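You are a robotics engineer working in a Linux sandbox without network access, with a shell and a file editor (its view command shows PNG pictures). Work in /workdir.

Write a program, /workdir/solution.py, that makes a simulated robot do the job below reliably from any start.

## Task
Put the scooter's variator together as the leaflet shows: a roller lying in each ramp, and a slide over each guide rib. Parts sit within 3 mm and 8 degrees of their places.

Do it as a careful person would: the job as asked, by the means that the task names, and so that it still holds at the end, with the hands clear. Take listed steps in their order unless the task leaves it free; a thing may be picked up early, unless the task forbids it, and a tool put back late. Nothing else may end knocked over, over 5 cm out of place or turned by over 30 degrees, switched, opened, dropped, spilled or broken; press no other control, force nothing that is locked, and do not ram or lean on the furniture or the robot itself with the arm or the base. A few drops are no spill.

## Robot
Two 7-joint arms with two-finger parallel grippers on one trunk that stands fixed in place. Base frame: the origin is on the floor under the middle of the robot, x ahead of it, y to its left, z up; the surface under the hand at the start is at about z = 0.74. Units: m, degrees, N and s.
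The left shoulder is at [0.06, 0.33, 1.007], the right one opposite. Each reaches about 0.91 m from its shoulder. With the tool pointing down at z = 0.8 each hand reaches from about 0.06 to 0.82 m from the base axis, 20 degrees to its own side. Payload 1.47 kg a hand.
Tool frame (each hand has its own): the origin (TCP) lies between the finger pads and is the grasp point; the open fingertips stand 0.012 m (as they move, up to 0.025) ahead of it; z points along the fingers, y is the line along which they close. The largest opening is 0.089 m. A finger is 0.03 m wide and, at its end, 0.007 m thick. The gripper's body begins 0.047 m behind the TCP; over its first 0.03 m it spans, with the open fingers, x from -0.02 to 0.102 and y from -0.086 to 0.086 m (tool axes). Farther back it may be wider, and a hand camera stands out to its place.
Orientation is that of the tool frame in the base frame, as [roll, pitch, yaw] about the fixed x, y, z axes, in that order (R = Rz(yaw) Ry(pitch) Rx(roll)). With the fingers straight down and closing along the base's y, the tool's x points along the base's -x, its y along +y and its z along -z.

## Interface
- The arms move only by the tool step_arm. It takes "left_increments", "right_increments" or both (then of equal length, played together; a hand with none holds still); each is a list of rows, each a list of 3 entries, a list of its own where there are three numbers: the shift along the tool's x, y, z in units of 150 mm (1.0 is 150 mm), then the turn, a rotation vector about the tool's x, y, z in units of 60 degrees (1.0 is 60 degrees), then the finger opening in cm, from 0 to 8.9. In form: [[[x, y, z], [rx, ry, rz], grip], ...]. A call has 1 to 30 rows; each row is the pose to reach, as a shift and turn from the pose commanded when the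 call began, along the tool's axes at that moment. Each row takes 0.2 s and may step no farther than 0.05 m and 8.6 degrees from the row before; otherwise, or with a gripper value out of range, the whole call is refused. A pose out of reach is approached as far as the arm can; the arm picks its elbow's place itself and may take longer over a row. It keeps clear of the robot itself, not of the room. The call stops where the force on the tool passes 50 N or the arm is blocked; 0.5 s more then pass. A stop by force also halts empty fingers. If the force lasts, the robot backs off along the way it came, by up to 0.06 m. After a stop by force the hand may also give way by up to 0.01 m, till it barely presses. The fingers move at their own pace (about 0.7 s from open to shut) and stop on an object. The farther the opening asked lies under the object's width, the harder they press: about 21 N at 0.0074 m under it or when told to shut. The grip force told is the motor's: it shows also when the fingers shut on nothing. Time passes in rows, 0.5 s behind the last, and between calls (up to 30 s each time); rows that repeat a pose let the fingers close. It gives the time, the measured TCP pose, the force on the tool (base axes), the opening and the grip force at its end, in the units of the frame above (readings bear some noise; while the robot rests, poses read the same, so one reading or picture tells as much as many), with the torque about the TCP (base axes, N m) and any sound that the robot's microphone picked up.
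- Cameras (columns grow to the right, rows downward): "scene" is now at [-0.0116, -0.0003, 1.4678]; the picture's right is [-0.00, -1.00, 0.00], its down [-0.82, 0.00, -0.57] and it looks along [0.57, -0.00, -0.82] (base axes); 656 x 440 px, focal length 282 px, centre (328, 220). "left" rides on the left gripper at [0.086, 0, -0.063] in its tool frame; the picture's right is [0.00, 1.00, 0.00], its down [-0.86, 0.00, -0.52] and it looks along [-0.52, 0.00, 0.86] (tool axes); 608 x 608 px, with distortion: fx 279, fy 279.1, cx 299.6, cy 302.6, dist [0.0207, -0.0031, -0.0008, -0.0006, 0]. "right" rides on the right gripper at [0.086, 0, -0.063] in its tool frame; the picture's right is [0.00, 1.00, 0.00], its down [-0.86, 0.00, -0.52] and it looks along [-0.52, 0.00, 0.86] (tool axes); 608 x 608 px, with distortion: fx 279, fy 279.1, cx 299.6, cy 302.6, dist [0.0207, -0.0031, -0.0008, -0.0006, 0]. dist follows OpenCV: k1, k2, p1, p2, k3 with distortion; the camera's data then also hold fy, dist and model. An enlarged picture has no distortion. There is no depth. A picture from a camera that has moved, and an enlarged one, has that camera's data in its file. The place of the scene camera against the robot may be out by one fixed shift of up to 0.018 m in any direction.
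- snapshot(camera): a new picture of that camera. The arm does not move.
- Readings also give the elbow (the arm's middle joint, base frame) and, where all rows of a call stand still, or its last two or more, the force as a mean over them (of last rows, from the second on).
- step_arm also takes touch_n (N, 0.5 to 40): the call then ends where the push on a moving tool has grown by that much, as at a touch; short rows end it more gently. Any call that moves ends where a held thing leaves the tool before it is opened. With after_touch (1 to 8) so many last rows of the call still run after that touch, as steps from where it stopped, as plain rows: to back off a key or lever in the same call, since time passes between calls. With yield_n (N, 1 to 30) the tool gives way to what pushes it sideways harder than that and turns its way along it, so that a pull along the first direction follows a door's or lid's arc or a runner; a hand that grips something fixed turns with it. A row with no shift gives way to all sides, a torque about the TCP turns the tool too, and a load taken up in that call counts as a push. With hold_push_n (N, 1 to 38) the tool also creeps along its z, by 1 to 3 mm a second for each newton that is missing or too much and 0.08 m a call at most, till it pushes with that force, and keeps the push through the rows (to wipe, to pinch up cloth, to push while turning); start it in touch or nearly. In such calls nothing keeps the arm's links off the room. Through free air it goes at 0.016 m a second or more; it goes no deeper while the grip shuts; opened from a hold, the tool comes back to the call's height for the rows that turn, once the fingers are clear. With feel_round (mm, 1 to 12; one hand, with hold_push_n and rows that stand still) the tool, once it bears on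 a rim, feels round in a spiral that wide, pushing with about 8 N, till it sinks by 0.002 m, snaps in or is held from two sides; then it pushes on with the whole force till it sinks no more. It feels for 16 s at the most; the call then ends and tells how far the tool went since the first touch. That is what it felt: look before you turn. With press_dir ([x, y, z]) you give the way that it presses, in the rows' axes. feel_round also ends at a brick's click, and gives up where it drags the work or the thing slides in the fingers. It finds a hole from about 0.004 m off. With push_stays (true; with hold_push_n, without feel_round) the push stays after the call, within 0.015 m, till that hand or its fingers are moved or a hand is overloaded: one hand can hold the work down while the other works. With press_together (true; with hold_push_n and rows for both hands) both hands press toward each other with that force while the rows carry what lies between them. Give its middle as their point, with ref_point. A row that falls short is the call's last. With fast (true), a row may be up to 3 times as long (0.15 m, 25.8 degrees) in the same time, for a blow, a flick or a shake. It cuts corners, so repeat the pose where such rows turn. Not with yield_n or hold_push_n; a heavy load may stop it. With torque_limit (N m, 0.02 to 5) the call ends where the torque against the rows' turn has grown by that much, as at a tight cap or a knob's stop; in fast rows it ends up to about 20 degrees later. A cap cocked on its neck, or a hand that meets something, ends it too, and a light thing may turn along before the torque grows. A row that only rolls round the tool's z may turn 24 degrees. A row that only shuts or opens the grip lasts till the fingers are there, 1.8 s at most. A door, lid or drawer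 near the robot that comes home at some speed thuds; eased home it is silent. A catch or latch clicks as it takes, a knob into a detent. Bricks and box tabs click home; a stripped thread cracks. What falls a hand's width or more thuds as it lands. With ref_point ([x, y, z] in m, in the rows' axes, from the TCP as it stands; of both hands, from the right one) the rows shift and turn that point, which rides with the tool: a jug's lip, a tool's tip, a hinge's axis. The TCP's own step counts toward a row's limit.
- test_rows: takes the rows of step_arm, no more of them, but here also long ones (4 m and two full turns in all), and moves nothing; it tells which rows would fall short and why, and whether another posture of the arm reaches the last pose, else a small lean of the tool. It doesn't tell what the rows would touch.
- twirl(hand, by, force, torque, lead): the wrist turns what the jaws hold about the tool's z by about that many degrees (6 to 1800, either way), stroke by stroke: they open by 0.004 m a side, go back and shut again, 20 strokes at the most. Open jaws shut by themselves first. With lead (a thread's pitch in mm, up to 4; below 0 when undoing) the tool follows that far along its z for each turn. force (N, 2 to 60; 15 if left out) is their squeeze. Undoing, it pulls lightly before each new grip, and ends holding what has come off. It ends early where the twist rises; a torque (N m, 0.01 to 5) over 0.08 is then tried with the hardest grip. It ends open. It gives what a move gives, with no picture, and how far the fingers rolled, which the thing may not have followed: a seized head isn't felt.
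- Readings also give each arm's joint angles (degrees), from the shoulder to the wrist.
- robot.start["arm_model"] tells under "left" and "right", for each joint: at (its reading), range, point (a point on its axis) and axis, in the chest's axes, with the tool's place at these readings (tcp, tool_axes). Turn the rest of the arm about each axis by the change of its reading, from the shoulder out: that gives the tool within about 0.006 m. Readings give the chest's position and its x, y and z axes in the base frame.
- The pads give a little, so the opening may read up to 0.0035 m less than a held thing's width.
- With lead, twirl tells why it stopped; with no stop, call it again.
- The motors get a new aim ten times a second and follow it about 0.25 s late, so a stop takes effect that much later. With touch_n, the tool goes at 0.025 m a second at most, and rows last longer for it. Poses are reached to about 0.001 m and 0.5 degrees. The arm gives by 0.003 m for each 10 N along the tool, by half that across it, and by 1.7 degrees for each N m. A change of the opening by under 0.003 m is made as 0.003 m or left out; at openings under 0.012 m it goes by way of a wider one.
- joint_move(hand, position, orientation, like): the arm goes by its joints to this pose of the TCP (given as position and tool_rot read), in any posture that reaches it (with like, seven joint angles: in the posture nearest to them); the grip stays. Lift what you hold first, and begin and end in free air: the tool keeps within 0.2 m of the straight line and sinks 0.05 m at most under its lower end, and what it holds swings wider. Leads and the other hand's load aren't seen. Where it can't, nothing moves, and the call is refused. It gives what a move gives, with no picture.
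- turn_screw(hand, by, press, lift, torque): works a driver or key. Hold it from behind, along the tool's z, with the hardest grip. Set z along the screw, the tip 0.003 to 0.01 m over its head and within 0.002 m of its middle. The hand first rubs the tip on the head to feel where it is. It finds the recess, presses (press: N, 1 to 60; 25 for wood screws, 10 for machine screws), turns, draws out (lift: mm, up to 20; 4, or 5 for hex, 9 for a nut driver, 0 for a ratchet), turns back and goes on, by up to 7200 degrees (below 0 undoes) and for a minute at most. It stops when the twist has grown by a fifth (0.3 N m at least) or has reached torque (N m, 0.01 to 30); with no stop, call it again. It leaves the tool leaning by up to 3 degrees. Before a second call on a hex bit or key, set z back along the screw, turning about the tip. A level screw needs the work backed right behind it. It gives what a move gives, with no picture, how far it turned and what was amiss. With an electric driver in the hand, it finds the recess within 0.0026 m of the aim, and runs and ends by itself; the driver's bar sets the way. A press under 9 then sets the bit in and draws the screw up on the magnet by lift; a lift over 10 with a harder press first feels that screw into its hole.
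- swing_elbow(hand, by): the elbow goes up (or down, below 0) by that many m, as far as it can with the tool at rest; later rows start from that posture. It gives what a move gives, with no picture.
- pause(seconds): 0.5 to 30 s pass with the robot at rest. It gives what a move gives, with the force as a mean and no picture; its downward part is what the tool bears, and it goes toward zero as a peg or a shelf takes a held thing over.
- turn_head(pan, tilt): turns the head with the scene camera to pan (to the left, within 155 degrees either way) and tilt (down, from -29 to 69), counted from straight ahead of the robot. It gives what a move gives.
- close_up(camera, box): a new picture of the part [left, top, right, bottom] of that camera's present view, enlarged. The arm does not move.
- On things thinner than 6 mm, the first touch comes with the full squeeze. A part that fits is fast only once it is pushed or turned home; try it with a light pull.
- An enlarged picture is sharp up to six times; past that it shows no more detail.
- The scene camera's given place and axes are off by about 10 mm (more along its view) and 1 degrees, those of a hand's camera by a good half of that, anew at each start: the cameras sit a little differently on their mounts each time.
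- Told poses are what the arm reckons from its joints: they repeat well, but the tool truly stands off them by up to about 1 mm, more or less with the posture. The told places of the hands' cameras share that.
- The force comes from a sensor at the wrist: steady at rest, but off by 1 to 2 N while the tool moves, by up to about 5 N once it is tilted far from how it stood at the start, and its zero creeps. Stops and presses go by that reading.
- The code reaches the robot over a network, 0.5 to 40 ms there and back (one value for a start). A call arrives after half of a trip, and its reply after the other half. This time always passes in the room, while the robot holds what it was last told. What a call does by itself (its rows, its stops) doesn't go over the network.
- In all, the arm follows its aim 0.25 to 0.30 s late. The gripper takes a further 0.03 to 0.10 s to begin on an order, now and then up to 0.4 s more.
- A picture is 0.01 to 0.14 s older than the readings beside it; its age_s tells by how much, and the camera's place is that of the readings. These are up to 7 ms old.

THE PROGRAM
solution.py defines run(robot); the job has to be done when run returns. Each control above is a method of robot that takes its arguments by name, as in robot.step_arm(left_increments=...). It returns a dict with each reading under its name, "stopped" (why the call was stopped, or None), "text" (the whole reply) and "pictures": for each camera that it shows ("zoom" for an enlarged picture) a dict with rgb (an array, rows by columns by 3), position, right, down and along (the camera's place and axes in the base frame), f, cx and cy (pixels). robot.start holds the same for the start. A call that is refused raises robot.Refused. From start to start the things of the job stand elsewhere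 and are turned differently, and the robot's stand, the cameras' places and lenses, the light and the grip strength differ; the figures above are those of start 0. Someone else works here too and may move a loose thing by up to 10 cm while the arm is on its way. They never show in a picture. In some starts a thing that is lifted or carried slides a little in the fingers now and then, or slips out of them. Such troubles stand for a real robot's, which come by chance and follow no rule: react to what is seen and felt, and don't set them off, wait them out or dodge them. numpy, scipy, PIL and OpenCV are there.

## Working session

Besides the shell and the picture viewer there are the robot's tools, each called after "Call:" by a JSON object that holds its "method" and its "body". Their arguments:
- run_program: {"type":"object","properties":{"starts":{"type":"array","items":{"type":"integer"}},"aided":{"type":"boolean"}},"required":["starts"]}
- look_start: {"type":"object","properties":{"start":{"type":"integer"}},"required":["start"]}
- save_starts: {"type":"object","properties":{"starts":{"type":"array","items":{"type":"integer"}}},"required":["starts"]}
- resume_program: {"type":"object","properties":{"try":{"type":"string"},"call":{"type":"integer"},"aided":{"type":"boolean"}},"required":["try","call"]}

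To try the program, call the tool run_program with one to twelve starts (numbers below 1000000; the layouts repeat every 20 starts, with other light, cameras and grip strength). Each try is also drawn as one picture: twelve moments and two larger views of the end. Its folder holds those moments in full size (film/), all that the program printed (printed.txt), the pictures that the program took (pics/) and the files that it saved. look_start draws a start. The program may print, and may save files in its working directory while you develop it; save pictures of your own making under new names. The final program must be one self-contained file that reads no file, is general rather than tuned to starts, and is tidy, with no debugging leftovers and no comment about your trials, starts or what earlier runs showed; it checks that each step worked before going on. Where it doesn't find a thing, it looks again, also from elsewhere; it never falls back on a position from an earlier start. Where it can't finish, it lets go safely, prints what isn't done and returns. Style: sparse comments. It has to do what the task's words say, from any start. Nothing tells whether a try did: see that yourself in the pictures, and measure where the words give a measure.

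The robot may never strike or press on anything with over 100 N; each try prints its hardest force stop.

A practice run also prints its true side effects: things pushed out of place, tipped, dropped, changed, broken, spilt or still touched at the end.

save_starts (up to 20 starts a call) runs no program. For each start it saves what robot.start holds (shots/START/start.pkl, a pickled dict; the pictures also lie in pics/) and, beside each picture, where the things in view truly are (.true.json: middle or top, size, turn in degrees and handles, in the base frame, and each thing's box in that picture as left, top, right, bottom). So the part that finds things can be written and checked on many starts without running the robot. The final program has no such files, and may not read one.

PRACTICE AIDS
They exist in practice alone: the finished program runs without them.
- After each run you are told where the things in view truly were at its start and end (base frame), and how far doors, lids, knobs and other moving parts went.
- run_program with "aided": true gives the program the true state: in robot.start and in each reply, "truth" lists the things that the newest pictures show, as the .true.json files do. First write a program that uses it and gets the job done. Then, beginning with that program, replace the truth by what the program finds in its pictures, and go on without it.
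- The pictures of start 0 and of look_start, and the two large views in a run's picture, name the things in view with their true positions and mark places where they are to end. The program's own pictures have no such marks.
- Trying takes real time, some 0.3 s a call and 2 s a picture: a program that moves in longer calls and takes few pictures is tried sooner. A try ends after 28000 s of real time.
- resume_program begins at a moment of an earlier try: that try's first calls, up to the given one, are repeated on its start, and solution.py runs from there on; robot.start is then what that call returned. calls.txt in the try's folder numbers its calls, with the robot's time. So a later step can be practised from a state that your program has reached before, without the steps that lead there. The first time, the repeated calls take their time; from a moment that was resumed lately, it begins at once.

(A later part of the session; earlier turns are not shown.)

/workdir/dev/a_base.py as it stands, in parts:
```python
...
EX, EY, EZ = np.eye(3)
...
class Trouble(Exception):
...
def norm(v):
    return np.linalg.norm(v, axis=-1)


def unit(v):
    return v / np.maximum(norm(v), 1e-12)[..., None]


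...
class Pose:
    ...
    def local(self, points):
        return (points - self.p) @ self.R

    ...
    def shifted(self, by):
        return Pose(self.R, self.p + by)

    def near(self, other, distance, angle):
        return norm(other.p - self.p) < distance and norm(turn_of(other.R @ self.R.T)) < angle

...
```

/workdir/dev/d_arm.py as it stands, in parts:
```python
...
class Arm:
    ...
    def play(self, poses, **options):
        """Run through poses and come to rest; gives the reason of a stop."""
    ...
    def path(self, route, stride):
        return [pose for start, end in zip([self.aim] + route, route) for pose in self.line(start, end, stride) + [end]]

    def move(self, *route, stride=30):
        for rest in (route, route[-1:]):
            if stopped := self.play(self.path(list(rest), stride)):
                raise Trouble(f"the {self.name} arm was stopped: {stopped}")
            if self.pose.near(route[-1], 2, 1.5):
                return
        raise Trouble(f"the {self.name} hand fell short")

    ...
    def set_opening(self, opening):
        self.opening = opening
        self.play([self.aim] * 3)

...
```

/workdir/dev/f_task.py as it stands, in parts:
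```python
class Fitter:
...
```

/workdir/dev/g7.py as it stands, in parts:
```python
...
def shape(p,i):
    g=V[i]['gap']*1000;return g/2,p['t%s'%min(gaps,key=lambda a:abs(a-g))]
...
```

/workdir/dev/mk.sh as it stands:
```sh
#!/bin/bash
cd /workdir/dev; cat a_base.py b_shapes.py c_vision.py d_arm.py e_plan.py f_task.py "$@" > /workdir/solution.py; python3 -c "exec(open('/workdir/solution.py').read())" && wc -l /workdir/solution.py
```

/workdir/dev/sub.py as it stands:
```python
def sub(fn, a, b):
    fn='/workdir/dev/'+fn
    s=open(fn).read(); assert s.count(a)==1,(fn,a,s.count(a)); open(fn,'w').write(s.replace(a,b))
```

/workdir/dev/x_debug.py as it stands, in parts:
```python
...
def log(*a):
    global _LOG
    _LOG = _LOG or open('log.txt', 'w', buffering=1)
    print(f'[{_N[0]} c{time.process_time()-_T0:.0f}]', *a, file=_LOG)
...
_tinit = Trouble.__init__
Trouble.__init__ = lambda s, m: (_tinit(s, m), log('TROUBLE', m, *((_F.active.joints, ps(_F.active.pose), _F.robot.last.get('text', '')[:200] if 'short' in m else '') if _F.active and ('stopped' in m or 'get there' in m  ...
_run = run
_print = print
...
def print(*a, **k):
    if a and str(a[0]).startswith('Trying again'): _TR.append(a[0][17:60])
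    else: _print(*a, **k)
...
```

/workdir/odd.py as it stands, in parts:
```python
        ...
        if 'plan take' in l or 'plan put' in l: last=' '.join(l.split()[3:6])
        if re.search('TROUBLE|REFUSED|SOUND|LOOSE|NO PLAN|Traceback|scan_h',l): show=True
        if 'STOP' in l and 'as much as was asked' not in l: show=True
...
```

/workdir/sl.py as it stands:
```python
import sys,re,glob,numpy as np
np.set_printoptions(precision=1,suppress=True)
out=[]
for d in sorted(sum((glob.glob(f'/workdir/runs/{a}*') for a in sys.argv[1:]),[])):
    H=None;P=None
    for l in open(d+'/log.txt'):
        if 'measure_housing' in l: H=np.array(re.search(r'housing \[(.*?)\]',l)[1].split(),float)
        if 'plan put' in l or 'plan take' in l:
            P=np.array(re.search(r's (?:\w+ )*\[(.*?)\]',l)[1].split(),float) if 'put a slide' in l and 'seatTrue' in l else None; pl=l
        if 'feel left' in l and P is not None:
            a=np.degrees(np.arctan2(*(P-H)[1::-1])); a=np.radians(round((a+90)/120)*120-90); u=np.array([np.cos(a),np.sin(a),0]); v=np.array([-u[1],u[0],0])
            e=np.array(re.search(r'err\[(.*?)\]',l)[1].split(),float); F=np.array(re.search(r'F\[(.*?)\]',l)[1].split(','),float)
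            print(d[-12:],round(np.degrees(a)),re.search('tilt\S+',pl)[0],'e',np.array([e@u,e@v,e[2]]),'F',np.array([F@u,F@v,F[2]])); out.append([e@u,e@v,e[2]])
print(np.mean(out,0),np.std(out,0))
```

Call:
{"method": "run_program", "body": {"starts": [10,13,16,17,22,29]}}

```text
start 10: the program ran to its end; ended at 503 s after 279 calls; force stops 0; side effects: none; picture: runs/016_start10/film.png
truly, at the start (base frame, m): green roller middle [0.439, 0.235, 0.758], turned 158.0 degrees; green roller middle [0.492, 0.086, 0.749], turned 100.0 degrees; green roller middle [0.37, -0.025, 0.749], turned -52.0 degrees; green roller middle [0.551, 0.079, 0.749], turned 163.0 degrees; green roller middle [0.431, 0.091, 0.749], turned 156.0 degrees; green roller middle [0.436, -0.077, 0.757], turned 99.0 degrees; steel sleeve middle [0.332, -0.106, 0.759], turned -150.0 degrees; ramp plate middle [0.443, -0.158, 0.756], turned -80.0 degrees; white slide middle [0.343, -0.363, 0.748], turned 178.0 degrees; white slide middle [0.527, -0.177, 0.757], turned -50.0 degrees; white slide middle [0.444, -0.342, 0.748], turned 173.0 degrees; orange plug middle [0.479, -0.418, 0.746], turned -90.0 degrees; slide board middle [0.425, -0.232, 0.748], turned -91.0 degrees; orange lead middle [0.369, -0.442, 0.742]; orange plug middle [0.479, -0.466, 0.746], turned -90.0 degrees; roller board middle [0.404, 0.197, 0.746], turned -91.0 degrees
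truly, at the end (base frame, m): green roller middle [0.474, -0.013, 0.779], turned 121.0 degrees; green roller middle [0.5, -0.012, 0.779], turned 60.0 degrees; green roller middle [0.462, -0.035, 0.779], turned -2.0 degrees; green roller middle [0.512, -0.035, 0.779], turned -180.0 degrees; green roller middle [0.5, -0.058, 0.779], turned 120.0 degrees; green roller middle [0.474, -0.057, 0.779], turned 59.0 degrees; steel sleeve middle [0.487, -0.035, 0.769], turned -159.0 degrees; ramp plate middle [0.487, -0.035, 0.795], turned -90.0 degrees; white slide middle [0.487, -0.074, 0.794], turned -90.0 degrees; white slide middle [0.521, -0.015, 0.794], turned 30.0 degrees; white slide middle [0.452, -0.015, 0.794], turned 150.0 degrees; dust cover middle [0.487, 0.705, 0.867], turned -90.0 degrees; perished brown damper middle [0.367, 0.505, 0.753], turned -20.0 degrees; yellow lead middle [0.369, -0.558, 0.742]; sprocket carrier middle [0.487, 0.705, 0.836], turned -90.0 degrees; orange lead middle [0.369, -0.442, 0.742]
calls 279 cpu 83 seated 11 {'the left hand fell short.': 1}

start 13: the program ran to its end; ended at 531 s after 289 calls; force stops 0; side effects: none; picture: runs/016_start13/film.png
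truly, at the start (base frame, m): green roller middle [0.265, -0.083, 0.749], turned -178.0 degrees; green roller middle [0.269, -0.007, 0.749], turned -57.0 degrees; green roller middle [0.452, 0.297, 0.749], turned -153.0 degrees; green roller middle [0.534, 0.079, 0.749], turned -136.0 degrees; green roller middle [0.271, 0.026, 0.749], turned -171.0 degrees; green roller middle [0.608, 0.194, 0.749], turned 80.0 degrees; steel sleeve middle [0.228, -0.231, 0.759], turned 124.0 degrees; ramp plate middle [0.505, -0.24, 0.759], turned 170.0 degrees; white slide middle [0.322, -0.069, 0.748], turned 107.0 degrees; white slide middle [0.397, -0.092, 0.756], turned -74.0 degrees; white slide middle [0.32, -0.109, 0.748], turned -96.0 degrees; roller board middle [0.387, 0.165, 0.746], turned -90.0 degrees; slide board middle [0.389, -0.235, 0.748], turned -85.0 degrees; yellow scrap tray middle [0.477, 0.455, 0.757], turned -90.0 degrees; leaflet middle [0.673, -0.099, 0.873], turned -89.0 degrees; orange plug middle [0.429, -0.418, 0.746], turned -90.0 degrees
truly, at the end (base frame, m): green roller middle [0.424, -0.057, 0.779], turned -119.0 degrees; green roller middle [0.424, -0.013, 0.779], turned -59.0 degrees; green roller middle [0.45, -0.013, 0.779], turned -121.0 degrees; green roller middle [0.462, -0.035, 0.779], turned -177.0 degrees; green roller middle [0.411, -0.035, 0.779], turned -180.0 degrees; green roller middle [0.45, -0.057, 0.779], turned -60.0 degrees; ramp plate middle [0.437, -0.035, 0.795], turned 150.0 degrees; white slide middle [0.403, -0.015, 0.794], turned 150.0 degrees; white slide middle [0.472, -0.015, 0.794], turned 30.0 degrees; white slide middle [0.437, -0.075, 0.794], turned -91.0 degrees; dust cover middle [0.437, 0.705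, 0.867], turned -90.0 degrees; sprocket carrier middle [0.437, 0.705, 0.836], turned -90.0 degrees; perished brown damper middle [0.317, 0.505, 0.753], turned -20.0 degrees; yellow lead middle [0.319, -0.558, 0.742]; orange lead middle [0.319, -0.442, 0.742]; yellow plug middle [0.429, -0.582, 0.746], turned -90.0 degrees
calls 289 cpu 74 seated 11 {'the fingers missed a slide.': 1}

start 16: the program ran to its end; ended at 549 s after 285 calls; force stops 0; side effects: none; picture: runs/016_start16/film.png
truly, at the start (base frame, m): green roller middle [0.218, -0.121, 0.749], turned -21.0 degrees; green roller middle [0.245, 0.027, 0.749], turned -164.0 degrees; green roller middle [0.521, 0.118, 0.749], turned -124.0 degrees; green roller middle [0.324, 0.279, 0.749], turned 31.0 degrees; green roller middle [0.518, 0.058, 0.749], turned -40.0 degrees; green roller middle [0.286, 0.076, 0.749], turned -143.0 degrees; steel sleeve middle [0.306, -0.067, 0.759], turned 143.0 degrees; ramp plate middle [0.447, -0.18, 0.76], turned 158.0 degrees; white slide middle [0.307, 0.015, 0.748], turned -99.0 degrees; white slide middle [0.226, 0.129, 0.748], turned -114.0 degrees; white slide middle [0.312, -0.026, 0.748], turned 70.0 degrees; roller board middle [0.387, 0.165, 0.746], turned -90.0 degrees; slide board middle [0.338, -0.231, 0.748], turned -90.0 degrees; leaflet middle [0.663, -0.03, 0.873], turned -92.0 degrees
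truly, at the end (base frame, m): green roller middle [0.411, -0.035, 0.779], turned 0.0 degrees; green roller middle [0.424, -0.012, 0.779], turned -59.0 degrees; green roller middle [0.463, -0.035, 0.779], turned 180.0 degrees; green roller middle [0.424, -0.057, 0.779], turned -120.0 degrees; green roller middle [0.45, -0.057, 0.779], turned -63.0 degrees; green roller middle [0.45, -0.013, 0.779], turned -118.0 degrees; steel sleeve middle [0.437, -0.035, 0.769], turned 138.0 degrees; ramp plate middle [0.437, -0.034, 0.795], turned 150.0 degrees; white slide middle [0.437, -0.074, 0.794], turned -90.0 degrees; white slide middle [0.472, -0.015, 0.794], turned 30.0 degrees; white slide middle [0.402, -0.014, 0.794], turned 150.0 degrees; dust cover middle [0.437, 0.705, 0.867], turned -90.0 degrees; sprocket carrier middle [0.437, 0.705, 0.836], turned -90.0 degrees; perished brown damper middle [0.317, 0.505, 0.753], turned -20.0 degrees; yellow lead middle [0.319, -0.558, 0.742]; orange lead middle [0.319, -0.442, 0.742]
calls 285 cpu 93 seated 11 {'a roller is no longer where it was.': 1, 'the left arm was stopped: stopped in row 11': 1}

start 17: the program ran to its end; ended at 698 s after 356 calls; force stops 0; side effects: none; picture: runs/016_start17/film.png
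truly, at the start (base frame, m): green roller middle [0.527, 0.266, 0.749], turned -140.0 degrees; green roller middle [0.531, -0.006, 0.749], turned -18.0 degrees; green roller middle [0.271, 0.131, 0.749], turned 9.0 degrees; green roller middle [0.52, 0.16, 0.749], turned 17.0 degrees; green roller middle [0.388, 0.172, 0.758], turned 99.0 degrees; green roller middle [0.261, 0.022, 0.749], turned -16.0 degrees; steel sleeve middle [0.329, -0.046, 0.759], turned 118.0 degrees; ramp plate middle [0.391, -0.333, 0.754], turned 49.0 degrees; white slide middle [0.319, -0.105, 0.748], turned -127.0 degrees; white slide middle [0.266, -0.287, 0.748], turned -142.0 degrees; white slide middle [0.272, -0.058, 0.748], turned 59.0 degrees; slide board middle [0.418, -0.238, 0.748], turned -87.0 degrees; leaflet middle [0.662, 0.042, 0.873], turned -90.0 degrees; roller board middle [0.387, 0.165, 0.746], turned -90.0 degrees; orange plug middle [0.429, -0.418, 0.746], turned -90.0 degrees; yellow scrap tray middle [0.477, 0.455, 0.757], turned -90.0 degrees
truly, at the end (base frame, m): green roller middle [0.463, -0.035, 0.779], turned -180.0 degrees; green roller middle [0.424, -0.057, 0.779], turned 59.0 degrees; green roller middle [0.45, -0.013, 0.779], turned 62.0 degrees; green roller middle [0.45, -0.057, 0.779], turned -61.0 degrees; green roller middle [0.424, -0.012, 0.779], turned 121.0 degrees; green roller middle [0.411, -0.035, 0.779], turned 2.0 degrees; steel sleeve middle [0.437, -0.035, 0.769], turned 114.0 degrees; ramp plate middle [0.437, -0.035, 0.795], turned 150.0 degrees; white slide middle [0.471, -0.015, 0.794], turned 30.0 degrees; white slide middle [0.437, -0.075, 0.794], turned -90.0 degrees; white slide middle [0.402, -0.015, 0.794], turned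 150.0 degrees; dust cover middle [0.437, 0.705, 0.867], turned -90.0 degrees; sprocket carrier middle [0.437, 0.705, 0.836], turned -90.0 degrees; perished brown damper middle [0.317, 0.505, 0.753], turned -20.0 degrees; yellow lead middle [0.319, -0.558, 0.742]; orange lead middle [0.319, -0.442, 0.742]
calls 356 cpu 125 seated 11 {'the left arm was stopped: stopped in row 10': 1, 'the left arm was stopped: stopped in row 6 ': 1, 'the left arm was stopped: stopped in row 8 ': 1}

start 22: the program ran to its end; ended at 602 s after 330 calls; force stops 0; side effects: none; picture: runs/016_start22/film.png
truly, at the start (base frame, m): green roller middle [0.584, 0.294, 0.758], turned -60.0 degrees; green roller middle [0.602, 0.31, 0.759], turned -153.0 degrees; green roller middle [0.637, 0.398, 0.749], turned 173.0 degrees; green roller middle [0.475, 0.103, 0.749], turned 66.0 degrees; green roller middle [0.483, 0.398, 0.749], turned 60.0 degrees; green roller middle [0.628, 0.216, 0.758], turned -59.0 degrees; steel sleeve middle [0.386, -0.089, 0.759], turned -9.0 degrees; ramp plate middle [0.641, -0.024, 0.757], turned -153.0 degrees; white slide middle [0.468, 0.157, 0.748], turned 165.0 degrees; white slide middle [0.516, -0.175, 0.757], turned 130.0 degrees; white slide middle [0.713, -0.175, 0.748], turned -113.0 degrees; roller board middle [0.537, 0.278, 0.746], turned -93.0 degrees; perished brown damper middle [0.467, 0.605, 0.753], turned -20.0 degrees; slide board middle [0.559, -0.171, 0.748], turned -80.0 degrees; yellow scrap tray middle [0.627, 0.555, 0.757], turned -90.0 degrees; orange lead middle [0.469, -0.342, 0.742]
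truly, at the end (base frame, m): green roller middle [0.574, 0.043, 0.779], turned -120.0 degrees; green roller middle [0.6, 0.042, 0.779], turned -60.0 degrees; green roller middle [0.612, 0.065, 0.779], turned -178.0 degrees; green roller middle [0.561, 0.065, 0.779], turned 0.0 degrees; green roller middle [0.6, 0.087, 0.779], turned 60.0 degrees; green roller middle [0.574, 0.087, 0.779], turned -58.0 degrees; ramp plate middle [0.587, 0.065, 0.795], turned -90.0 degrees; white slide middle [0.553, 0.085, 0.794], turned 150.0 degrees; white slide middle [0.587, 0.025, 0.794], turned -90.0 degrees; white slide middle [0.622, 0.085, 0.794], turned 30.0 degrees; perished brown damper middle [0.467, 0.605, 0.753], turned -20.0 degrees; yellow lead middle [0.469, -0.458, 0.742]; orange lead middle [0.469, -0.342, 0.742]; white plug middle [0.579, -0.55, 0.746], turned -90.0 degrees; dust cover middle [0.587, 0.805, 0.867], turned -90.0 degrees; yellow plug middle [0.579, -0.482, 0.746], turned -90.0 degrees
calls 330 cpu 90 seated 11 {'the left arm was stopped: stopped in row 14': 1, 'the left arm was stopped: stopped in row 13': 1}

start 29: the program ran to its end; ended at 504 s after 283 calls; force stops 0; side effects: none; picture: runs/016_start29/film.png
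truly, at the start (base frame, m): green roller middle [0.496, 0.272, 0.758], turned 61.0 degrees; green roller middle [0.656, 0.316, 0.749], turned -113.0 degrees; green roller middle [0.438, 0.407, 0.758], turned 142.0 degrees; green roller middle [0.722, 0.424, 0.749], turned -164.0 degrees; green roller middle [0.484, 0.309, 0.758], turned -132.0 degrees; green roller middle [0.532, 0.231, 0.749], turned 152.0 degrees; steel sleeve middle [0.347, 0.108, 0.759], turned 144.0 degrees; ramp plate middle [0.59, -0.049, 0.76], turned 170.0 degrees; white slide middle [0.317, 0.159, 0.748], turned -158.0 degrees; white slide middle [0.435, 0.178, 0.748], turned 22.0 degrees; white slide middle [0.633, 0.151, 0.746], turned 0.0 degrees; perished brown damper middle [0.417, 0.655, 0.753], turned -20.0 degrees; roller board middle [0.465, 0.339, 0.746], turned -87.0 degrees; yellow scrap tray middle [0.577, 0.605, 0.757], turned -90.0 degrees; slide board middle [0.529, -0.127, 0.748], turned -71.0 degrees; black damper middle [0.537, 0.817, 0.815], turned -90.0 degrees
truly, at the end (base frame, m): green roller middle [0.55, 0.138, 0.779], turned 60.0 degrees; green roller middle [0.55, 0.093, 0.779], turned 120.0 degrees; green roller middle [0.524, 0.137, 0.779], turned 121.0 degrees; green roller middle [0.524, 0.093, 0.779], turned 60.0 degrees; green roller middle [0.512, 0.115, 0.779], turned 180.0 degrees; green roller middle [0.562, 0.116, 0.779], turned -180.0 degrees; ramp plate middle [0.537, 0.115, 0.795], turned 150.0 degrees; white slide middle [0.502, 0.135, 0.794], turned 150.0 degrees; white slide middle [0.571, 0.135, 0.794], turned 30.0 degrees; white slide middle [0.537, 0.075, 0.794], turned -90.0 degrees; perished brown damper middle [0.417, 0.655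, 0.753], turned -20.0 degrees; yellow lead middle [0.419, -0.408, 0.742]; white plug middle [0.529, -0.5, 0.746], turned -90.0 degrees; yellow plug middle [0.529, -0.432, 0.746], turned -90.0 degrees; roller board middle [0.465, 0.339, 0.746], turned -87.0 degrees; yellow scrap tray middle [0.577, 0.605, 0.757], turned -90.0 degrees
calls 283 cpu 64 seated 11 {}
```

```bash
cd /workdir; grep -H -B3 "TROUBLE" runs/016*/log.txt | sed 's/runs\/016_start//; s/\/log.txt//' | sed -E 's/ +/ /g' | cut -c1-420
```

```text
10-[69 c43] plan put a roller down cost17.7 0.0s [282.1 -81.4 766.5] yaw-150 tilt58 roll0 seatFalse clr2.5
10-[71 c43] feel left0.0 err[1.1 0.3 0.4] F[1.4, -0.3, -0.7] q[ 77. 39. 8. 110. -58. 78. 152.]
10-[72 c43] set_opening 20.4 gap20.0 F[1.2, -0.2, -0.6] sq0.0
10:[75 c43] TROUBLE the left hand fell short [ 76.8 33.8 8.2 110.9 -56.4 79.9 149. ] [282.6 -81.3 804.3] yaw-150 tilt58 roll-0 t: 158.1
--
13-[200 c53] feel left0.0 err[-0.3 0. 0.6] F[-0.4, 0.2, 0.6] q[ 43. -0. -2. 155. -0. 25. -43.]
13-[201 c53] set_opening 9.7 gap10.3 F[-0.2, 0.2, 0.5] sq0.0
13-[202 c53] set_opening 29.7 gap29.2 F[-0.3, 0.2, 0.7] sq0.0
13:[203 c53] TROUBLE the fingers missed a slide
--
16-[80 c40] examine Roller [323.1 278.5 748. ] up[0.0, 1.0, -0.0] yaw31 s0.97 c1.0 d [ 0.2 -0.1 0.1] 
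16-[80 c41] plan take a roller cost3.9 0.6s right [330.8 283.2 774.7] yaw31 tilt-0 roll0 w14 open26.0 clr6.0
16-[86 c41] close_i s0.00 c0.0 d [0. 0. 0.] [-87.6 -24.3 -24.3]
16:[86 c41] TROUBLE a roller is no longer where it was
--
16-[140 c59] inspect held [ 8.8 -0.1 27.7]
16-[140 c59] plan put a roller down cost0.8 0.0s [462.3 -34.5 810.6] yaw-180 tilt-15 roll0 seatTrue clr1.9
16-[141 c59] STOP stopped in row 11 (left hand): the held thing left the tool; the commanded pose is now the measured one
16:[141 c59] TROUBLE the left arm was stopped: stopped in row 11 (left hand): the held thing left the tool; the commanded pose is now the measured one [ 13.6 5.4 13. 128.2 2.2 53.3 25.2] [438.3 130.8 860.7] yaw-180 tilt-7 roll-0 
--
17-[86 c42] inspect held [-9.4 0. 25.9]
17-[86 c42] plan put a roller down cost1.3 0.0s [450.1 -12.9 810.9] yaw60 tilt15 roll-0 seatTrue clr2.5
17-[87 c42] STOP stopped in row 10 (left hand): the held thing left the tool; the commanded pose is now the measured one
17:[87 c42] TROUBLE the left arm was stopped: stopped in row 10 (left hand): the held thing left the tool; the commanded pose is now the measured one [ 41.4 5.4 -5. 129.4 18.5 49.6 -113.9] [388.4 35.4 859.9] yaw42 tilt14 roll0 
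--
17-[179 c65] plan put a roller down cost2.7 0.0s [423.7 -57.6 811.2] yaw-120 tilt15 roll0 seatTrue clr1.5
17-[180 c65] STOP stopped in row 6 (left hand): the held thing left the tool; the commanded pose is now the measured one
17-[180 c65] SOUND thud
17:[180 c65] TROUBLE the left arm was stopped: stopped in row 6 (left hand): the held thing left the tool; the commanded pose is now the measured one [ 50.3 19.7 -10.3 113.5 -8.1 38.2 50.8] [503.1 -20.8 859.3] yaw-176 tilt13 roll0 
--
17-[323 c112] inspect held [ 0.3 -0. 25.9]
17-[323 c112] plan put a slide down cost1.5 0.0s [470.9 -15.4 818.7] yaw-150 tilt-0 roll0 seatTrue clr2.8
17-[324 c112] STOP stopped in row 8 (left hand): the held thing left the tool; the commanded pose is now the measured one
17:[324 c112] TROUBLE the left arm was stopped: stopped in row 8 (left hand): the held thing left the tool; the commanded pose is now the measured one [101.4 22.3 -50. 116.4 22.1 51.1 -53.7] [351.4 -85.8 858.2] yaw87 tilt0 roll0 
--
22-[142 c43] inspect held [ 7.3 -0. 27.6]
22-[142 c43] plan put a roller down cost1.1 0.0s [610.8 64.7 811.4] yaw-180 tilt-7 roll-0 seatTrue clr1.9
22-[143 c43] STOP stopped in row 14 (left hand): the held thing left the tool; the commanded pose is now the measured one
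22:[143 c43] TROUBLE the left arm was stopped: stopped in row 14 (left hand): the held thing left the tool; the commanded pose is now the measured one [14.5 32.5 5.6 89.1 -1.6 63.5 18.9] [614.5 134.3 860.9] yaw-181 tilt-5 roll-0 
--
22-[180 c57] inspect held [-9. -0. 26.5]
22-[180 c57] plan put a roller down cost2.3 0.0s [612.3 64.6 810.7] yaw0 tilt15 roll-0 seatTrue clr1.6
22-[181 c57] STOP stopped in row 13 (left hand): the held thing left the tool; the commanded pose is now the measured one
22:[181 c57] TROUBLE the left arm was stopped: stopped in row 13 (left hand): the held thing left the tool; the commanded pose is now the measured one [ 30. 36.2 -15.4 84.4 11.7 67.2 -65.5] [623.5 134.4 859.3] yaw-257 tilt-2 roll6 
```

```bash
cd /workdir; grep -A8 "TROUBLE" runs/016_start10/log.txt | cut -c1-200 | head -12; grep -E -A12 "^\[(19[6-9]|21[0-9]|22[0-2]) " runs/016_start13/log.txt | grep -E "Slide|plan take|close_i" | cut -c1-170; python3 odd.py 016 | grep -v -E "STOP|TROUBLE"; python3 sl.py 016 2>/dev/null | tail -19
```

```text
[75 c43] TROUBLE the left hand fell short [ 76.8  33.8   8.2 110.9 -56.4  79.9 149. ] [282.6 -81.3 804.3] yaw-150 tilt58 roll-0 t: 158.1
left_position: [0.2826, -0.0813, 0.8043]
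left_tool_rot: [-180.0, -58.4, 29.9]
left_wrist_force: [1.5, -0.2, -1.0]
left_mean force: [1.43, -0.24, -0.97]
left_moment: [0.06, 0.01, 0.11]
left_fi
[83 c54] survey 
   Leaflet [628.1 -26.  741.2] up[0.85, -0.0, 0.52] yaw-2 s0.00
[196 c52]     examine Slide [ 319.7 -109.8  748.2] up[0.0, -0.0, 1.0] yaw-96 s0.92 c1.0 d [ 0.5 -0.3  0.9] 
[196 c53]   plan take a slide cost1.0 0.1s right [ 319.8 -109.   774.2] yaw-96 tilt0 roll-0 w17.7 open29.7 clr6.0
[198 c53]     close_i s0.97 c1.0 d [ 0.6  0.8 -0.2] [ 0.  -0.   0.1]
   Slide [322.  -69.4 747.3] up[0.0, 0.0, 1.0] yaw107 s0.85
   Slide [243.3 -91.  747.3] up[-0.0, 0.0, 1.0] yaw-83 s0.85
   Slide [397.  -92.5 754.5] up[-0.0, 0.0, 1.0] yaw-73 s0.79
[213 c60]     examine Slide [243.8 -91.5 748.1] up[-0.0, -0.0, 1.0] yaw-83 s0.95 c1.0 d [ 0.5 -0.5  0.8] 
[213 c60]   plan take a slide cost1.6 0.1s left [243.7 -90.7 774.1] yaw-263 tilt-0 roll-0 w17.7 open29.7 clr6.0
[216 c61]     close_i s0.96 c1.0 d [-0.5 -0.8 -0.3] [ 0.  0. -0.]
[230 c62] note Slide r39.79 a-120.5 z53.89 zaxis79.3/0.3 yaw-120.8 SEATED
[232 c62]     examine Slide [321.4 -70.5 747.7] up[0.0, 0.0, 1.0] yaw107 s0.93 c1.0 d [-0.6 -1.1  0.4] 
[232 c63]   plan take a slide cost0.2 0.1s left [321.6 -71.3 773.7] yaw-253 tilt-0 roll-0 w17.7 open29.7 clr6.0
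[234 c63]     close_i s0.95 c1.0 d [ 0.5  0.1 -0.1] [ 0.  -0.  -0.1]
== 016_start10
[57 c42] plan take a roller cost32.8 8.5s left [414.5 -80.1 772.7] yaw-171 tilt60 roll-0 w18 open23.0 clr1.1
[112 c58] inspect s0.88 c0.6 d [-0.9 2.6 -2.9] [ 0. -0. 0.]
[132 c60] inspect s0.64 c1.0 d [-1. -0.1 -0.9] [0. 0.2 0. ]
[132 c61] inspect s0.64 c0.6 d [-9.8 -0.1 1.9] [-0. -0.3 -0. ]
[184 c67] inspect s0.70 c1.0 d [-1.9 0.4 -2.2] [0. 0. 0.]
[186 c67] inspect s0.76 c1.0 d [-1.4 1.7 -1.5] [-0.2 -0.1 0. ]
[189 c68] inspect s0.67 c0.6 d [-5.8 10.1 0.3] [-0. 0. -0.]
[198 c69] confirm s0.65 c1.0 d [-0.3 -0. 0.1] [-0. 0. -1.7]
[208 c72] inspect s0.81 c1.0 d [-0.1 0.1 -0.5] [ 0.1 -0. 8. ]
== 016_start13
[252 c68] plan take a slide cost17.4 1.8s right [385.3 -95.4 782.3] yaw-164 tilt0 roll0 w12.5 open17.5 clr2.4
== 016_start16
[86 c41] close_i s0.00 c0.0 d [0. 0. 0.] [-87.6 -24.3 -24.3]
[207 c78] confirm s0.65 c1.0 d [ 0. -0.1 -0. ] [0.2 0.3 1.5]
== 016_start17
[41 c35] examine Sleeve [329.5 -46.5 757.9] up[-0.0, 0.0, 1.0] yaw0 s0.87 c1.0 d [-6.7 0.9 -2.8]
[172 c64] examine Roller [530. -6. 748.] up[-0.0, 1.0, 0.0] yaw163 s0.86 c1.0 d [ 7.6 -3.1 0.2]
[179 c65] inspect s0.65 c0.6 d [ 0.1 -0. 0.3] [-0. 0. -0.]
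[180 c65] SOUND thud
[192 c81] plan take a roller cost29.9 6.3s right [533. -72.6 768.3] yaw-10 tilt0 roll0 w18 open26.0 clr2.7
[199 c82] inspect s0.44 c1.0 d [ 3.9 -0.9 -2.8] [-0.5 -3. 0. ]
[203 c82] feel left0.9 err[-0.8 0.3 0. ] F[0.1, 0.5, 0.5] put a roller
[210 c93] plan take a roller cost25.0 10.1s right [238.1 19. 768.2] yaw3 tilt-15 roll0 w18 open30.0 clr2.2
[355 c125] confirm s0.64 c1.0 d [-0.2 -0.3 0.1] [ 0.7 -1.4 -1. ]
== 016_start22
[271 c81] plan take a slide cost35.9 0.9s right [ 700. -169.3 770.2] yaw-23 tilt-30 roll-0 w12.5 open24.5 clr3.4
[292 c84] plan take a slide cost20.3 0.4s right [392.2 -33.3 771.5] yaw-45 tilt-30 roll0 w12.5 open24.5 clr4.7
== 016_start29
[166 c45] confirm s0.60 c1.0 d [ 0. -0.1 -0.1] [ 0.2 -0.4 0.2]
[166 c45] confirm s0.58 c1.0 d [0.2 0.1 0. ] [-0.1 -0. 2.7]
[166 c45] confirm s0.60 c1.0 d [-0.2 0.1 0. ] [-0.5 0. -3.2]
[226 c54] plan take a slide cost30.3 0.6s left [632.1 156.9 766.6] yaw-270 tilt-0 roll0 w17 open22.0 clr2.5
[244 c57] plan take a slide cost21.8 0.2s left [649. 407.4 769.1] yaw-150 tilt-15 roll0 w17.7 open29.7 clr3.0
/016_start10 -90 tilt-15 e [-0.2  0.9  0.5] F [ 0.8 -0.4  1.9]
/016_start10 150 tilt15 e [-0.3  0.3  0.2] F [-0.5  0.4  1.1]
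/016_start10 30 tilt0 e [-0.2 -0.3 -0. ] F [ 0.4 -0.1  1.2]
/016_start13 -90 tilt0 e [-1.   0.5  0.9] F [-0.3  0.4  0.6]
/016_start13 150 tilt0 e [-0.2 -0.9  0.7] F [-0.6 -0.2  0.5]
/016_start13 30 tilt-0 e [ 0.4 -0.1  0.7] F [-0.2  0.4  1.4]
/016_start16 150 tilt-0 e [0.1 0.2 0.3] F [-0.5 -0.2  1.3]
/016_start16 -90 tilt-0 e [-0.3 -0.3  0.5] F [0.2 0.3 1.6]
/016_start16 30 tilt-15 e [-0.2 -0.7  0.5] F [-0.2  0.5  1.8]
/016_start17 -90 tilt0 e [ 0.5  0.8 -0.5] F [-0.1 -0.2  1.1]
/016_start17 150 tilt0 e [-1.1 -0.1 -0.2] F [ 0.1  0.2 -0.3]
/016_start17 30 tilt0 e [-0.2 -0.5  0.2] F [-0.2 -0.1  0.9]
/016_start22 150 tilt0 e [ 0.5 -0.3  0.2] F [-0.3  0.1  0.9]
/016_start22 -90 tilt1 e [-0.6  0.   0.7] F [-0.5  3.   0.6]
/016_start22 30 tilt0 e [ 0.   0.8 -0.4] F [0.9 2.6 0.4]
/016_start29 150 tilt-0 e [-0.2 -0.1  0.5] F [-0.   0.2  0.9]
/016_start29 30 tilt0 e [ 0.4 -0.1  0.5] F [0.  0.4 1. ]
/016_start29 -90 tilt0 e [-1.3  0.4  0.1] F [0.1 0.2 1.4]
[-0.2  0.   0.3] [0.5 0.5 0.4]
```

```bash
cd /workdir/dev; python3 - <<'E'
from sub import sub
sub('d_arm.py','''        for rest in (route, route[-1:]):
            if stopped := self.play(self.path(list(rest), stride)):
                raise Trouble(f"the {self.name} arm was stopped: {stopped}")
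            if self.pose.near(route[-1], 2, 1.5):''','''        for rest, tolerance in ((route, 2), (route[-1:], 4)):
            if stopped := self.play(self.path(list(rest), stride)):
                raise Trouble(f"the {self.name} arm was stopped: {stopped}")
            if self.pose.near(route[-1], tolerance, 0.75 * tolerance):''')
sub('x_debug.py',"_F.robot.last.get('text', '')[:200] if 'short' in m else ''","''")
sub('x_debug.py',"_TR.append(a[0][17:60])","_TR.append('slip' if 'left the tool' in a[0] else a[0][17:60])")
E
cat > x_fault.py <<'E'


# ---- fault injection (development only) ----
_travel = Fitter.travel
_FAULT = dict(rng=None, n=0)
_P = {ROLLER: 0.3, SLEEVE: 0.0, PLATE: 0.0, SLIDE: 0.3}
def _travel2(s, arm, goal):
    f = _FAULT
    f['rng'] = rng = f['rng'] or np.random.default_rng(int(np.asarray(s.robot.start['pictures']['scene']['rgb']).sum()))
    origin = arm.aim.p
    _travel(s, arm, goal)
    if arm.held and norm((goal(arm.held.pose.p) - s.bench.centre.p)[:2]) < 50 and f.get(arm.held.shape, 0) < 1 and rng.random() < _P[arm.held.shape]:
        f[arm.held.shape] = 1
        back = max(0, rng.uniform(-8, 30)); up = 25 if back else rng.uniform(0, 25)
        arm.move(goal.shifted(up * EZ), goal.shifted(up * EZ + back * unit((origin - goal.p) * (1, 1, 0))))
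        log('FAULT', arm.held.shape.name, s.bench.centre.local(arm.pose(arm.held.pose.p))); _print('FAULT', arm.held.shape.name, _N[0])
        o = arm.opening; arm.set_opening(arm.grip.width + 4); arm.set_opening(o)
Fitter.travel = _travel2
E
./mk.sh x_debug.py x_fault.py; sed -i "s/TROUBLE|REFUSED/FAULT|TROUBLE|REFUSED/" ../odd.py
```

```text
1823 /workdir/solution.py
```

Call:
{"method": "run_program", "body": {"starts": [0,1,5,7,11,13]}}

```text
start 0: the program ran to its end; ended at 661 s after 354 calls; force stops 0; side effects: none; picture: runs/017_start0/film.png
truly, at the start (base frame, m): green roller middle [0.532, 0.06, 0.749], turned -6.0 degrees; green roller middle [0.669, 0.274, 0.749], turned -115.0 degrees; green roller middle [0.585, 0.173, 0.758], turned 47.0 degrees; green roller middle [0.619, 0.124, 0.758], turned 41.0 degrees; green roller middle [0.581, 0.018, 0.757], turned -161.0 degrees; green roller middle [0.351, 0.247, 0.749], turned 28.0 degrees; steel sleeve middle [0.336, -0.249, 0.759], turned 44.0 degrees; ramp plate middle [0.613, -0.153, 0.757], turned 24.0 degrees; white slide middle [0.42, -0.067, 0.748], turned 49.0 degrees; white slide middle [0.431, 0.034, 0.748], turned -103.0 degrees; white slide middle [0.504, -0.203, 0.757], turned -155.0 degrees; roller board middle [0.52, 0.168, 0.746], turned -89.0 degrees; slide board middle [0.498, -0.236, 0.748], turned -84.0 degrees; orange plug middle [0.529, -0.418, 0.746], turned -90.0 degrees; orange lead middle [0.419, -0.442, 0.742]; orange plug middle [0.529, -0.466, 0.746], turned -90.0 degrees
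truly, at the end (base frame, m): green roller middle [0.524, -0.057, 0.779], turned -119.0 degrees; green roller middle [0.524, -0.013, 0.779], turned -58.0 degrees; green roller middle [0.549, -0.013, 0.779], turned 60.0 degrees; green roller middle [0.55, -0.057, 0.779], turned -59.0 degrees; green roller middle [0.562, -0.035, 0.779], turned 0.0 degrees; green roller middle [0.511, -0.035, 0.779], turned 1.0 degrees; ramp plate middle [0.537, -0.035, 0.795], turned 30.0 degrees; white slide middle [0.502, -0.015, 0.794], turned 150.0 degrees; white slide middle [0.537, -0.075, 0.794], turned -90.0 degrees; white slide middle [0.572, -0.015, 0.794], turned 30.0 degrees; perished brown damper middle [0.417, 0.505, 0.753], turned -20.0 degrees; yellow lead middle [0.419, -0.558, 0.742]; dust cover middle [0.537, 0.705, 0.867], turned -90.0 degrees; sprocket carrier middle [0.537, 0.705, 0.836], turned -90.0 degrees; orange lead middle [0.419, -0.442, 0.742]; yellow plug middle [0.529, -0.582, 0.746], turned -90.0 degrees
FAULT roller 106
FAULT slide 278
calls 354 cpu 117 seated 11 {'a roller slipped out of the fingers.': 1, 'a slide slipped out of the fingers.': 1}

start 1: the program ran to its end; ended at 1945 s after 671 calls; force stops 0; side effects: none; picture: runs/017_start1/film.png
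truly, at the start (base frame, m): green roller middle [0.39, -0.037, 0.749], turned 157.0 degrees; green roller middle [0.411, 0.327, 0.749], turned 2.0 degrees; green roller middle [0.614, 0.205, 0.749], turned 19.0 degrees; green roller middle [0.342, 0.121, 0.758], turned 54.0 degrees; green roller middle [0.318, -0.042, 0.749], turned 100.0 degrees; green roller middle [0.297, 0.209, 0.749], turned 153.0 degrees; steel sleeve middle [0.351, 0.006, 0.759], turned -140.0 degrees; ramp plate middle [0.539, -0.265, 0.764], turned 163.0 degrees; white slide middle [0.275, -0.228, 0.748], turned -15.0 degrees; white slide middle [0.341, 0.057, 0.748], turned -52.0 degrees; white slide middle [0.479, -0.142, 0.748], turned 166.0 degrees; slide board middle [0.447, -0.272, 0.748], turned -79.0 degrees; roller board middle [0.437, 0.165, 0.746], turned -90.0 degrees; orange plug middle [0.479, -0.418, 0.746], turned -90.0 degrees; orange lead middle [0.369, -0.442, 0.742]; orange plug middle [0.479, -0.466, 0.746], turned -90.0 degrees
truly, at the end (base frame, m): green roller middle [0.5, -0.057, 0.779], turned 121.0 degrees; green roller middle [0.513, -0.035, 0.779], turned 4.0 degrees; green roller middle [0.461, -0.035, 0.779], turned -1.0 degrees; green roller middle [0.5, -0.012, 0.779], turned 59.0 degrees; green roller middle [0.472, -0.059, 0.783], turned -156.0 degrees; green roller middle [0.474, -0.013, 0.779], turned 121.0 degrees; steel sleeve middle [0.487, -0.035, 0.769], turned -115.0 degrees; ramp plate middle [0.539, -0.265, 0.764], turned 163.0 degrees; white slide middle [0.275, -0.228, 0.748], turned -15.0 degrees; white slide middle [0.341, 0.057, 0.748], turned -52.0 degrees; white slide middle [0.479, -0.142, 0.748], turned 166.0 degrees; dust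 cover middle [0.487, 0.705, 0.867], turned -90.0 degrees; perished brown damper middle [0.367, 0.505, 0.753], turned -20.0 degrees; yellow lead middle [0.369, -0.558, 0.742]; sprocket carrier middle [0.487, 0.705, 0.836], turned -90.0 degrees; orange lead middle [0.369, -0.442, 0.742]
FAULT roller 88
Not done, as too many attempts have failed. Not in place: 1 x roller, 1 x ramp plate, 3 x slide.
calls 671 cpu 987 seated 6 {'a roller slipped out of the fingers.': 1, 'slip': 1}

start 5: the program ran to its end; ended at 698 s after 353 calls; force stops 0; side effects: none; picture: runs/017_start5/film.png
truly, at the start (base frame, m): green roller middle [0.394, 0.132, 0.758], turned -97.0 degrees; green roller middle [0.575, 0.077, 0.749], turned -131.0 degrees; green roller middle [0.35, 0.075, 0.749], turned 105.0 degrees; green roller middle [0.508, 0.297, 0.749], turned -12.0 degrees; green roller middle [0.375, -0.009, 0.749], turned 91.0 degrees; green roller middle [0.596, -0.097, 0.749], turned 146.0 degrees; steel sleeve middle [0.3, -0.344, 0.759], turned 15.0 degrees; ramp plate middle [0.522, -0.262, 0.763], turned -23.0 degrees; white slide middle [0.414, -0.366, 0.748], turned -51.0 degrees; white slide middle [0.523, 0.026, 0.756], turned -100.0 degrees; white slide middle [0.514, -0.095, 0.756], turned -75.0 degrees; roller board middle [0.474, 0.192, 0.746], turned -97.0 degrees; slide board middle [0.445, -0.222, 0.748], turned -93.0 degrees; orange plug middle [0.479, -0.418, 0.746], turned -90.0 degrees; orange lead middle [0.369, -0.442, 0.742]; orange plug middle [0.479, -0.466, 0.746], turned -90.0 degrees
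truly, at the end (base frame, m): green roller middle [0.474, -0.012, 0.779], turned -60.0 degrees; green roller middle [0.5, -0.013, 0.779], turned -121.0 degrees; green roller middle [0.462, -0.034, 0.779], turned -180.0 degrees; green roller middle [0.513, -0.034, 0.779], turned 0.0 degrees; green roller middle [0.474, -0.057, 0.779], turned 58.0 degrees; green roller middle [0.5, -0.057, 0.779], turned 120.0 degrees; ramp plate middle [0.487, -0.035, 0.795], turned 30.0 degrees; white slide middle [0.487, -0.075, 0.794], turned -90.0 degrees; white slide middle [0.521, -0.015, 0.794], turned 30.0 degrees; white slide middle [0.452, -0.015, 0.794], turned 150.0 degrees; dust cover middle [0.487, 0.705, 0.867], turned -90.0 degrees; perished brown damper middle [0.367, 0.505, 0.753], turned -20.0 degrees; yellow lead middle [0.369, -0.558, 0.742]; sprocket carrier middle [0.487, 0.705, 0.836], turned -90.0 degrees; orange lead middle [0.369, -0.442, 0.742]; yellow plug middle [0.479, -0.582, 0.746], turned -90.0 degrees
FAULT roller 67
FAULT slide 301
calls 353 cpu 144 seated 11 {'a roller slipped out of the fingers.': 1, 'a slide slipped out of the fingers.': 1}

start 7: the program ran to its end; ended at 516 s after 271 calls; force stops 0; side effects: none; picture: runs/017_start7/film.png
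truly, at the start (base frame, m): green roller middle [0.388, 0.028, 0.749], turned 114.0 degrees; green roller middle [0.426, 0.086, 0.749], turned -8.0 degrees; green roller middle [0.626, 0.219, 0.749], turned -55.0 degrees; green roller middle [0.459, 0.229, 0.758], turned 16.0 degrees; green roller middle [0.622, -0.001, 0.749], turned -89.0 degrees; green roller middle [0.513, 0.09, 0.757], turned -93.0 degrees; steel sleeve middle [0.33, -0.013, 0.759], turned -176.0 degrees; ramp plate middle [0.548, -0.164, 0.761], turned -120.0 degrees; white slide middle [0.429, -0.041, 0.748], turned 37.0 degrees; white slide middle [0.462, -0.137, 0.757], turned 1.0 degrees; white slide middle [0.346, 0.044, 0.748], turned 67.0 degrees; roller board middle [0.498, 0.235, 0.746], turned -90.0 degrees; slide board middle [0.503, -0.211, 0.748], turned -91.0 degrees
truly, at the end (base frame, m): green roller middle [0.524, 0.037, 0.779], turned 119.0 degrees; green roller middle [0.511, 0.015, 0.779], turned 0.0 degrees; green roller middle [0.562, 0.015, 0.779], turned -180.0 degrees; green roller middle [0.55, 0.037, 0.779], turned 60.0 degrees; green roller middle [0.55, -0.007, 0.779], turned 120.0 degrees; green roller middle [0.524, -0.007, 0.779], turned -122.0 degrees; steel sleeve middle [0.537, 0.015, 0.769], turned 164.0 degrees; ramp plate middle [0.537, 0.015, 0.795], turned -90.0 degrees; white slide middle [0.502, 0.035, 0.794], turned 150.0 degrees; white slide middle [0.537, -0.025, 0.794], turned -90.0 degrees; white slide middle [0.572, 0.035, 0.794], turned 30.0 degrees; perished brown damper middle [0.417, 0.555, 0.753], turned -20.0 degrees; yellow lead middle [0.419, -0.508, 0.742]; dust cover middle [0.537, 0.755, 0.867], turned -90.0 degrees; orange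 lead middle [0.419, -0.392, 0.742]; sprocket carrier middle [0.537, 0.755, 0.836], turned -90.0 degrees
FAULT roller 84
calls 271 cpu 95 seated 11 {'a roller slipped out of the fingers.': 1}

start 11: the program ran to its end; ended at 558 s after 295 calls; force stops 0; side effects: none; picture: runs/017_start11/film.png
truly, at the start (base frame, m): green roller middle [0.671, 0.15, 0.749], turned 92.0 degrees; green roller middle [0.568, 0.372, 0.749], turned -44.0 degrees; green roller middle [0.47, 0.091, 0.749], turned 71.0 degrees; green roller middle [0.457, 0.024, 0.749], turned 83.0 degrees; green roller middle [0.436, 0.086, 0.749], turned 95.0 degrees; green roller middle [0.377, -0.077, 0.749], turned 5.0 degrees; steel sleeve middle [0.475, -0.079, 0.759], turned 122.0 degrees; ramp plate middle [0.573, -0.196, 0.763], turned -11.0 degrees; white slide middle [0.389, -0.277, 0.748], turned 157.0 degrees; white slide middle [0.527, -0.278, 0.757], turned -20.0 degrees; white slide middle [0.385, -0.159, 0.748], turned -171.0 degrees; roller board middle [0.537, 0.215, 0.746], turned -90.0 degrees; slide board middle [0.55, -0.204, 0.748], turned -92.0 degrees
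truly, at the end (base frame, m): green roller middle [0.6, 0.037, 0.779], turned 59.0 degrees; green roller middle [0.613, 0.015, 0.779], turned 0.0 degrees; green roller middle [0.6, -0.007, 0.779], turned 120.0 degrees; green roller middle [0.574, -0.007, 0.779], turned 59.0 degrees; green roller middle [0.575, 0.037, 0.779], turned 119.0 degrees; green roller middle [0.561, 0.015, 0.779], turned 0.0 degrees; steel sleeve middle [0.587, 0.015, 0.769], turned 122.0 degrees; ramp plate middle [0.587, 0.015, 0.795], turned 30.0 degrees; white slide middle [0.587, -0.025, 0.794], turned -90.0 degrees; white slide middle [0.621, 0.035, 0.794], turned 30.0 degrees; white slide middle [0.552, 0.035, 0.794], turned 150.0 degrees; perished brown damper middle [0.467, 0.555, 0.753], turned -20.0 degrees; yellow lead middle [0.469, -0.508, 0.742]; orange lead middle [0.469, -0.392, 0.742]; dust cover middle [0.587, 0.755, 0.867], turned -90.0 degrees; sprocket carrier middle [0.587, 0.755, 0.836], turned -90.0 degrees
FAULT roller 158
FAULT slide 204
calls 295 cpu 98 seated 11 {'a roller slipped out of the fingers.': 1, 'a slide slipped out of the fingers.': 1}

start 13: the program ran to its end; ended at 2104 s after 675 calls; force stops 0; side effects: none; picture: runs/017_start13/film.png
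truly, at the start (base frame, m): green roller middle [0.265, -0.083, 0.749], turned -178.0 degrees; green roller middle [0.269, -0.007, 0.749], turned -57.0 degrees; green roller middle [0.452, 0.297, 0.749], turned -153.0 degrees; green roller middle [0.534, 0.079, 0.749], turned -136.0 degrees; green roller middle [0.271, 0.026, 0.749], turned -171.0 degrees; green roller middle [0.608, 0.194, 0.749], turned 80.0 degrees; steel sleeve middle [0.228, -0.231, 0.759], turned 124.0 degrees; ramp plate middle [0.505, -0.24, 0.759], turned 170.0 degrees; white slide middle [0.322, -0.069, 0.748], turned 107.0 degrees; white slide middle [0.397, -0.092, 0.756], turned -74.0 degrees; white slide middle [0.32, -0.109, 0.748], turned -96.0 degrees; roller board middle [0.387, 0.165, 0.746], turned -90.0 degrees; slide board middle [0.389, -0.235, 0.748], turned -85.0 degrees; yellow scrap tray middle [0.477, 0.455, 0.757], turned -90.0 degrees; leaflet middle [0.673, -0.099, 0.873], turned -89.0 degrees; orange plug middle [0.429, -0.418, 0.746], turned -90.0 degrees
truly, at the end (base frame, m): green roller middle [0.449, -0.057, 0.779], turned 122.0 degrees; green roller middle [0.409, -0.034, 0.783], turned 66.0 degrees; green roller middle [0.45, -0.013, 0.779], turned -121.0 degrees; green roller middle [0.463, -0.035, 0.779], turned 180.0 degrees; green roller middle [0.424, -0.057, 0.779], turned 59.0 degrees; green roller middle [0.424, -0.013, 0.779], turned 122.0 degrees; steel sleeve middle [0.437, -0.035, 0.769], turned 158.0 degrees; ramp plate middle [0.505, -0.24, 0.759], turned 170.0 degrees; white slide middle [0.322, -0.069, 0.748], turned 107.0 degrees; white slide middle [0.397, -0.092, 0.756], turned -74.0 degrees; white slide middle [0.32, -0.109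, 0.748], turned -96.0 degrees; dust cover middle [0.437, 0.705, 0.867], turned -90.0 degrees; sprocket carrier middle [0.437, 0.705, 0.836], turned -90.0 degrees; perished brown damper middle [0.317, 0.505, 0.753], turned -20.0 degrees; yellow lead middle [0.319, -0.558, 0.742]; orange lead middle [0.319, -0.442, 0.742]
FAULT roller 89
Not done, as too many attempts have failed. Not in place: 1 x roller, 1 x ramp plate, 3 x slide.
calls 675 cpu 1166 seated 6 {'a roller slipped out of the fingers.': 1}
```

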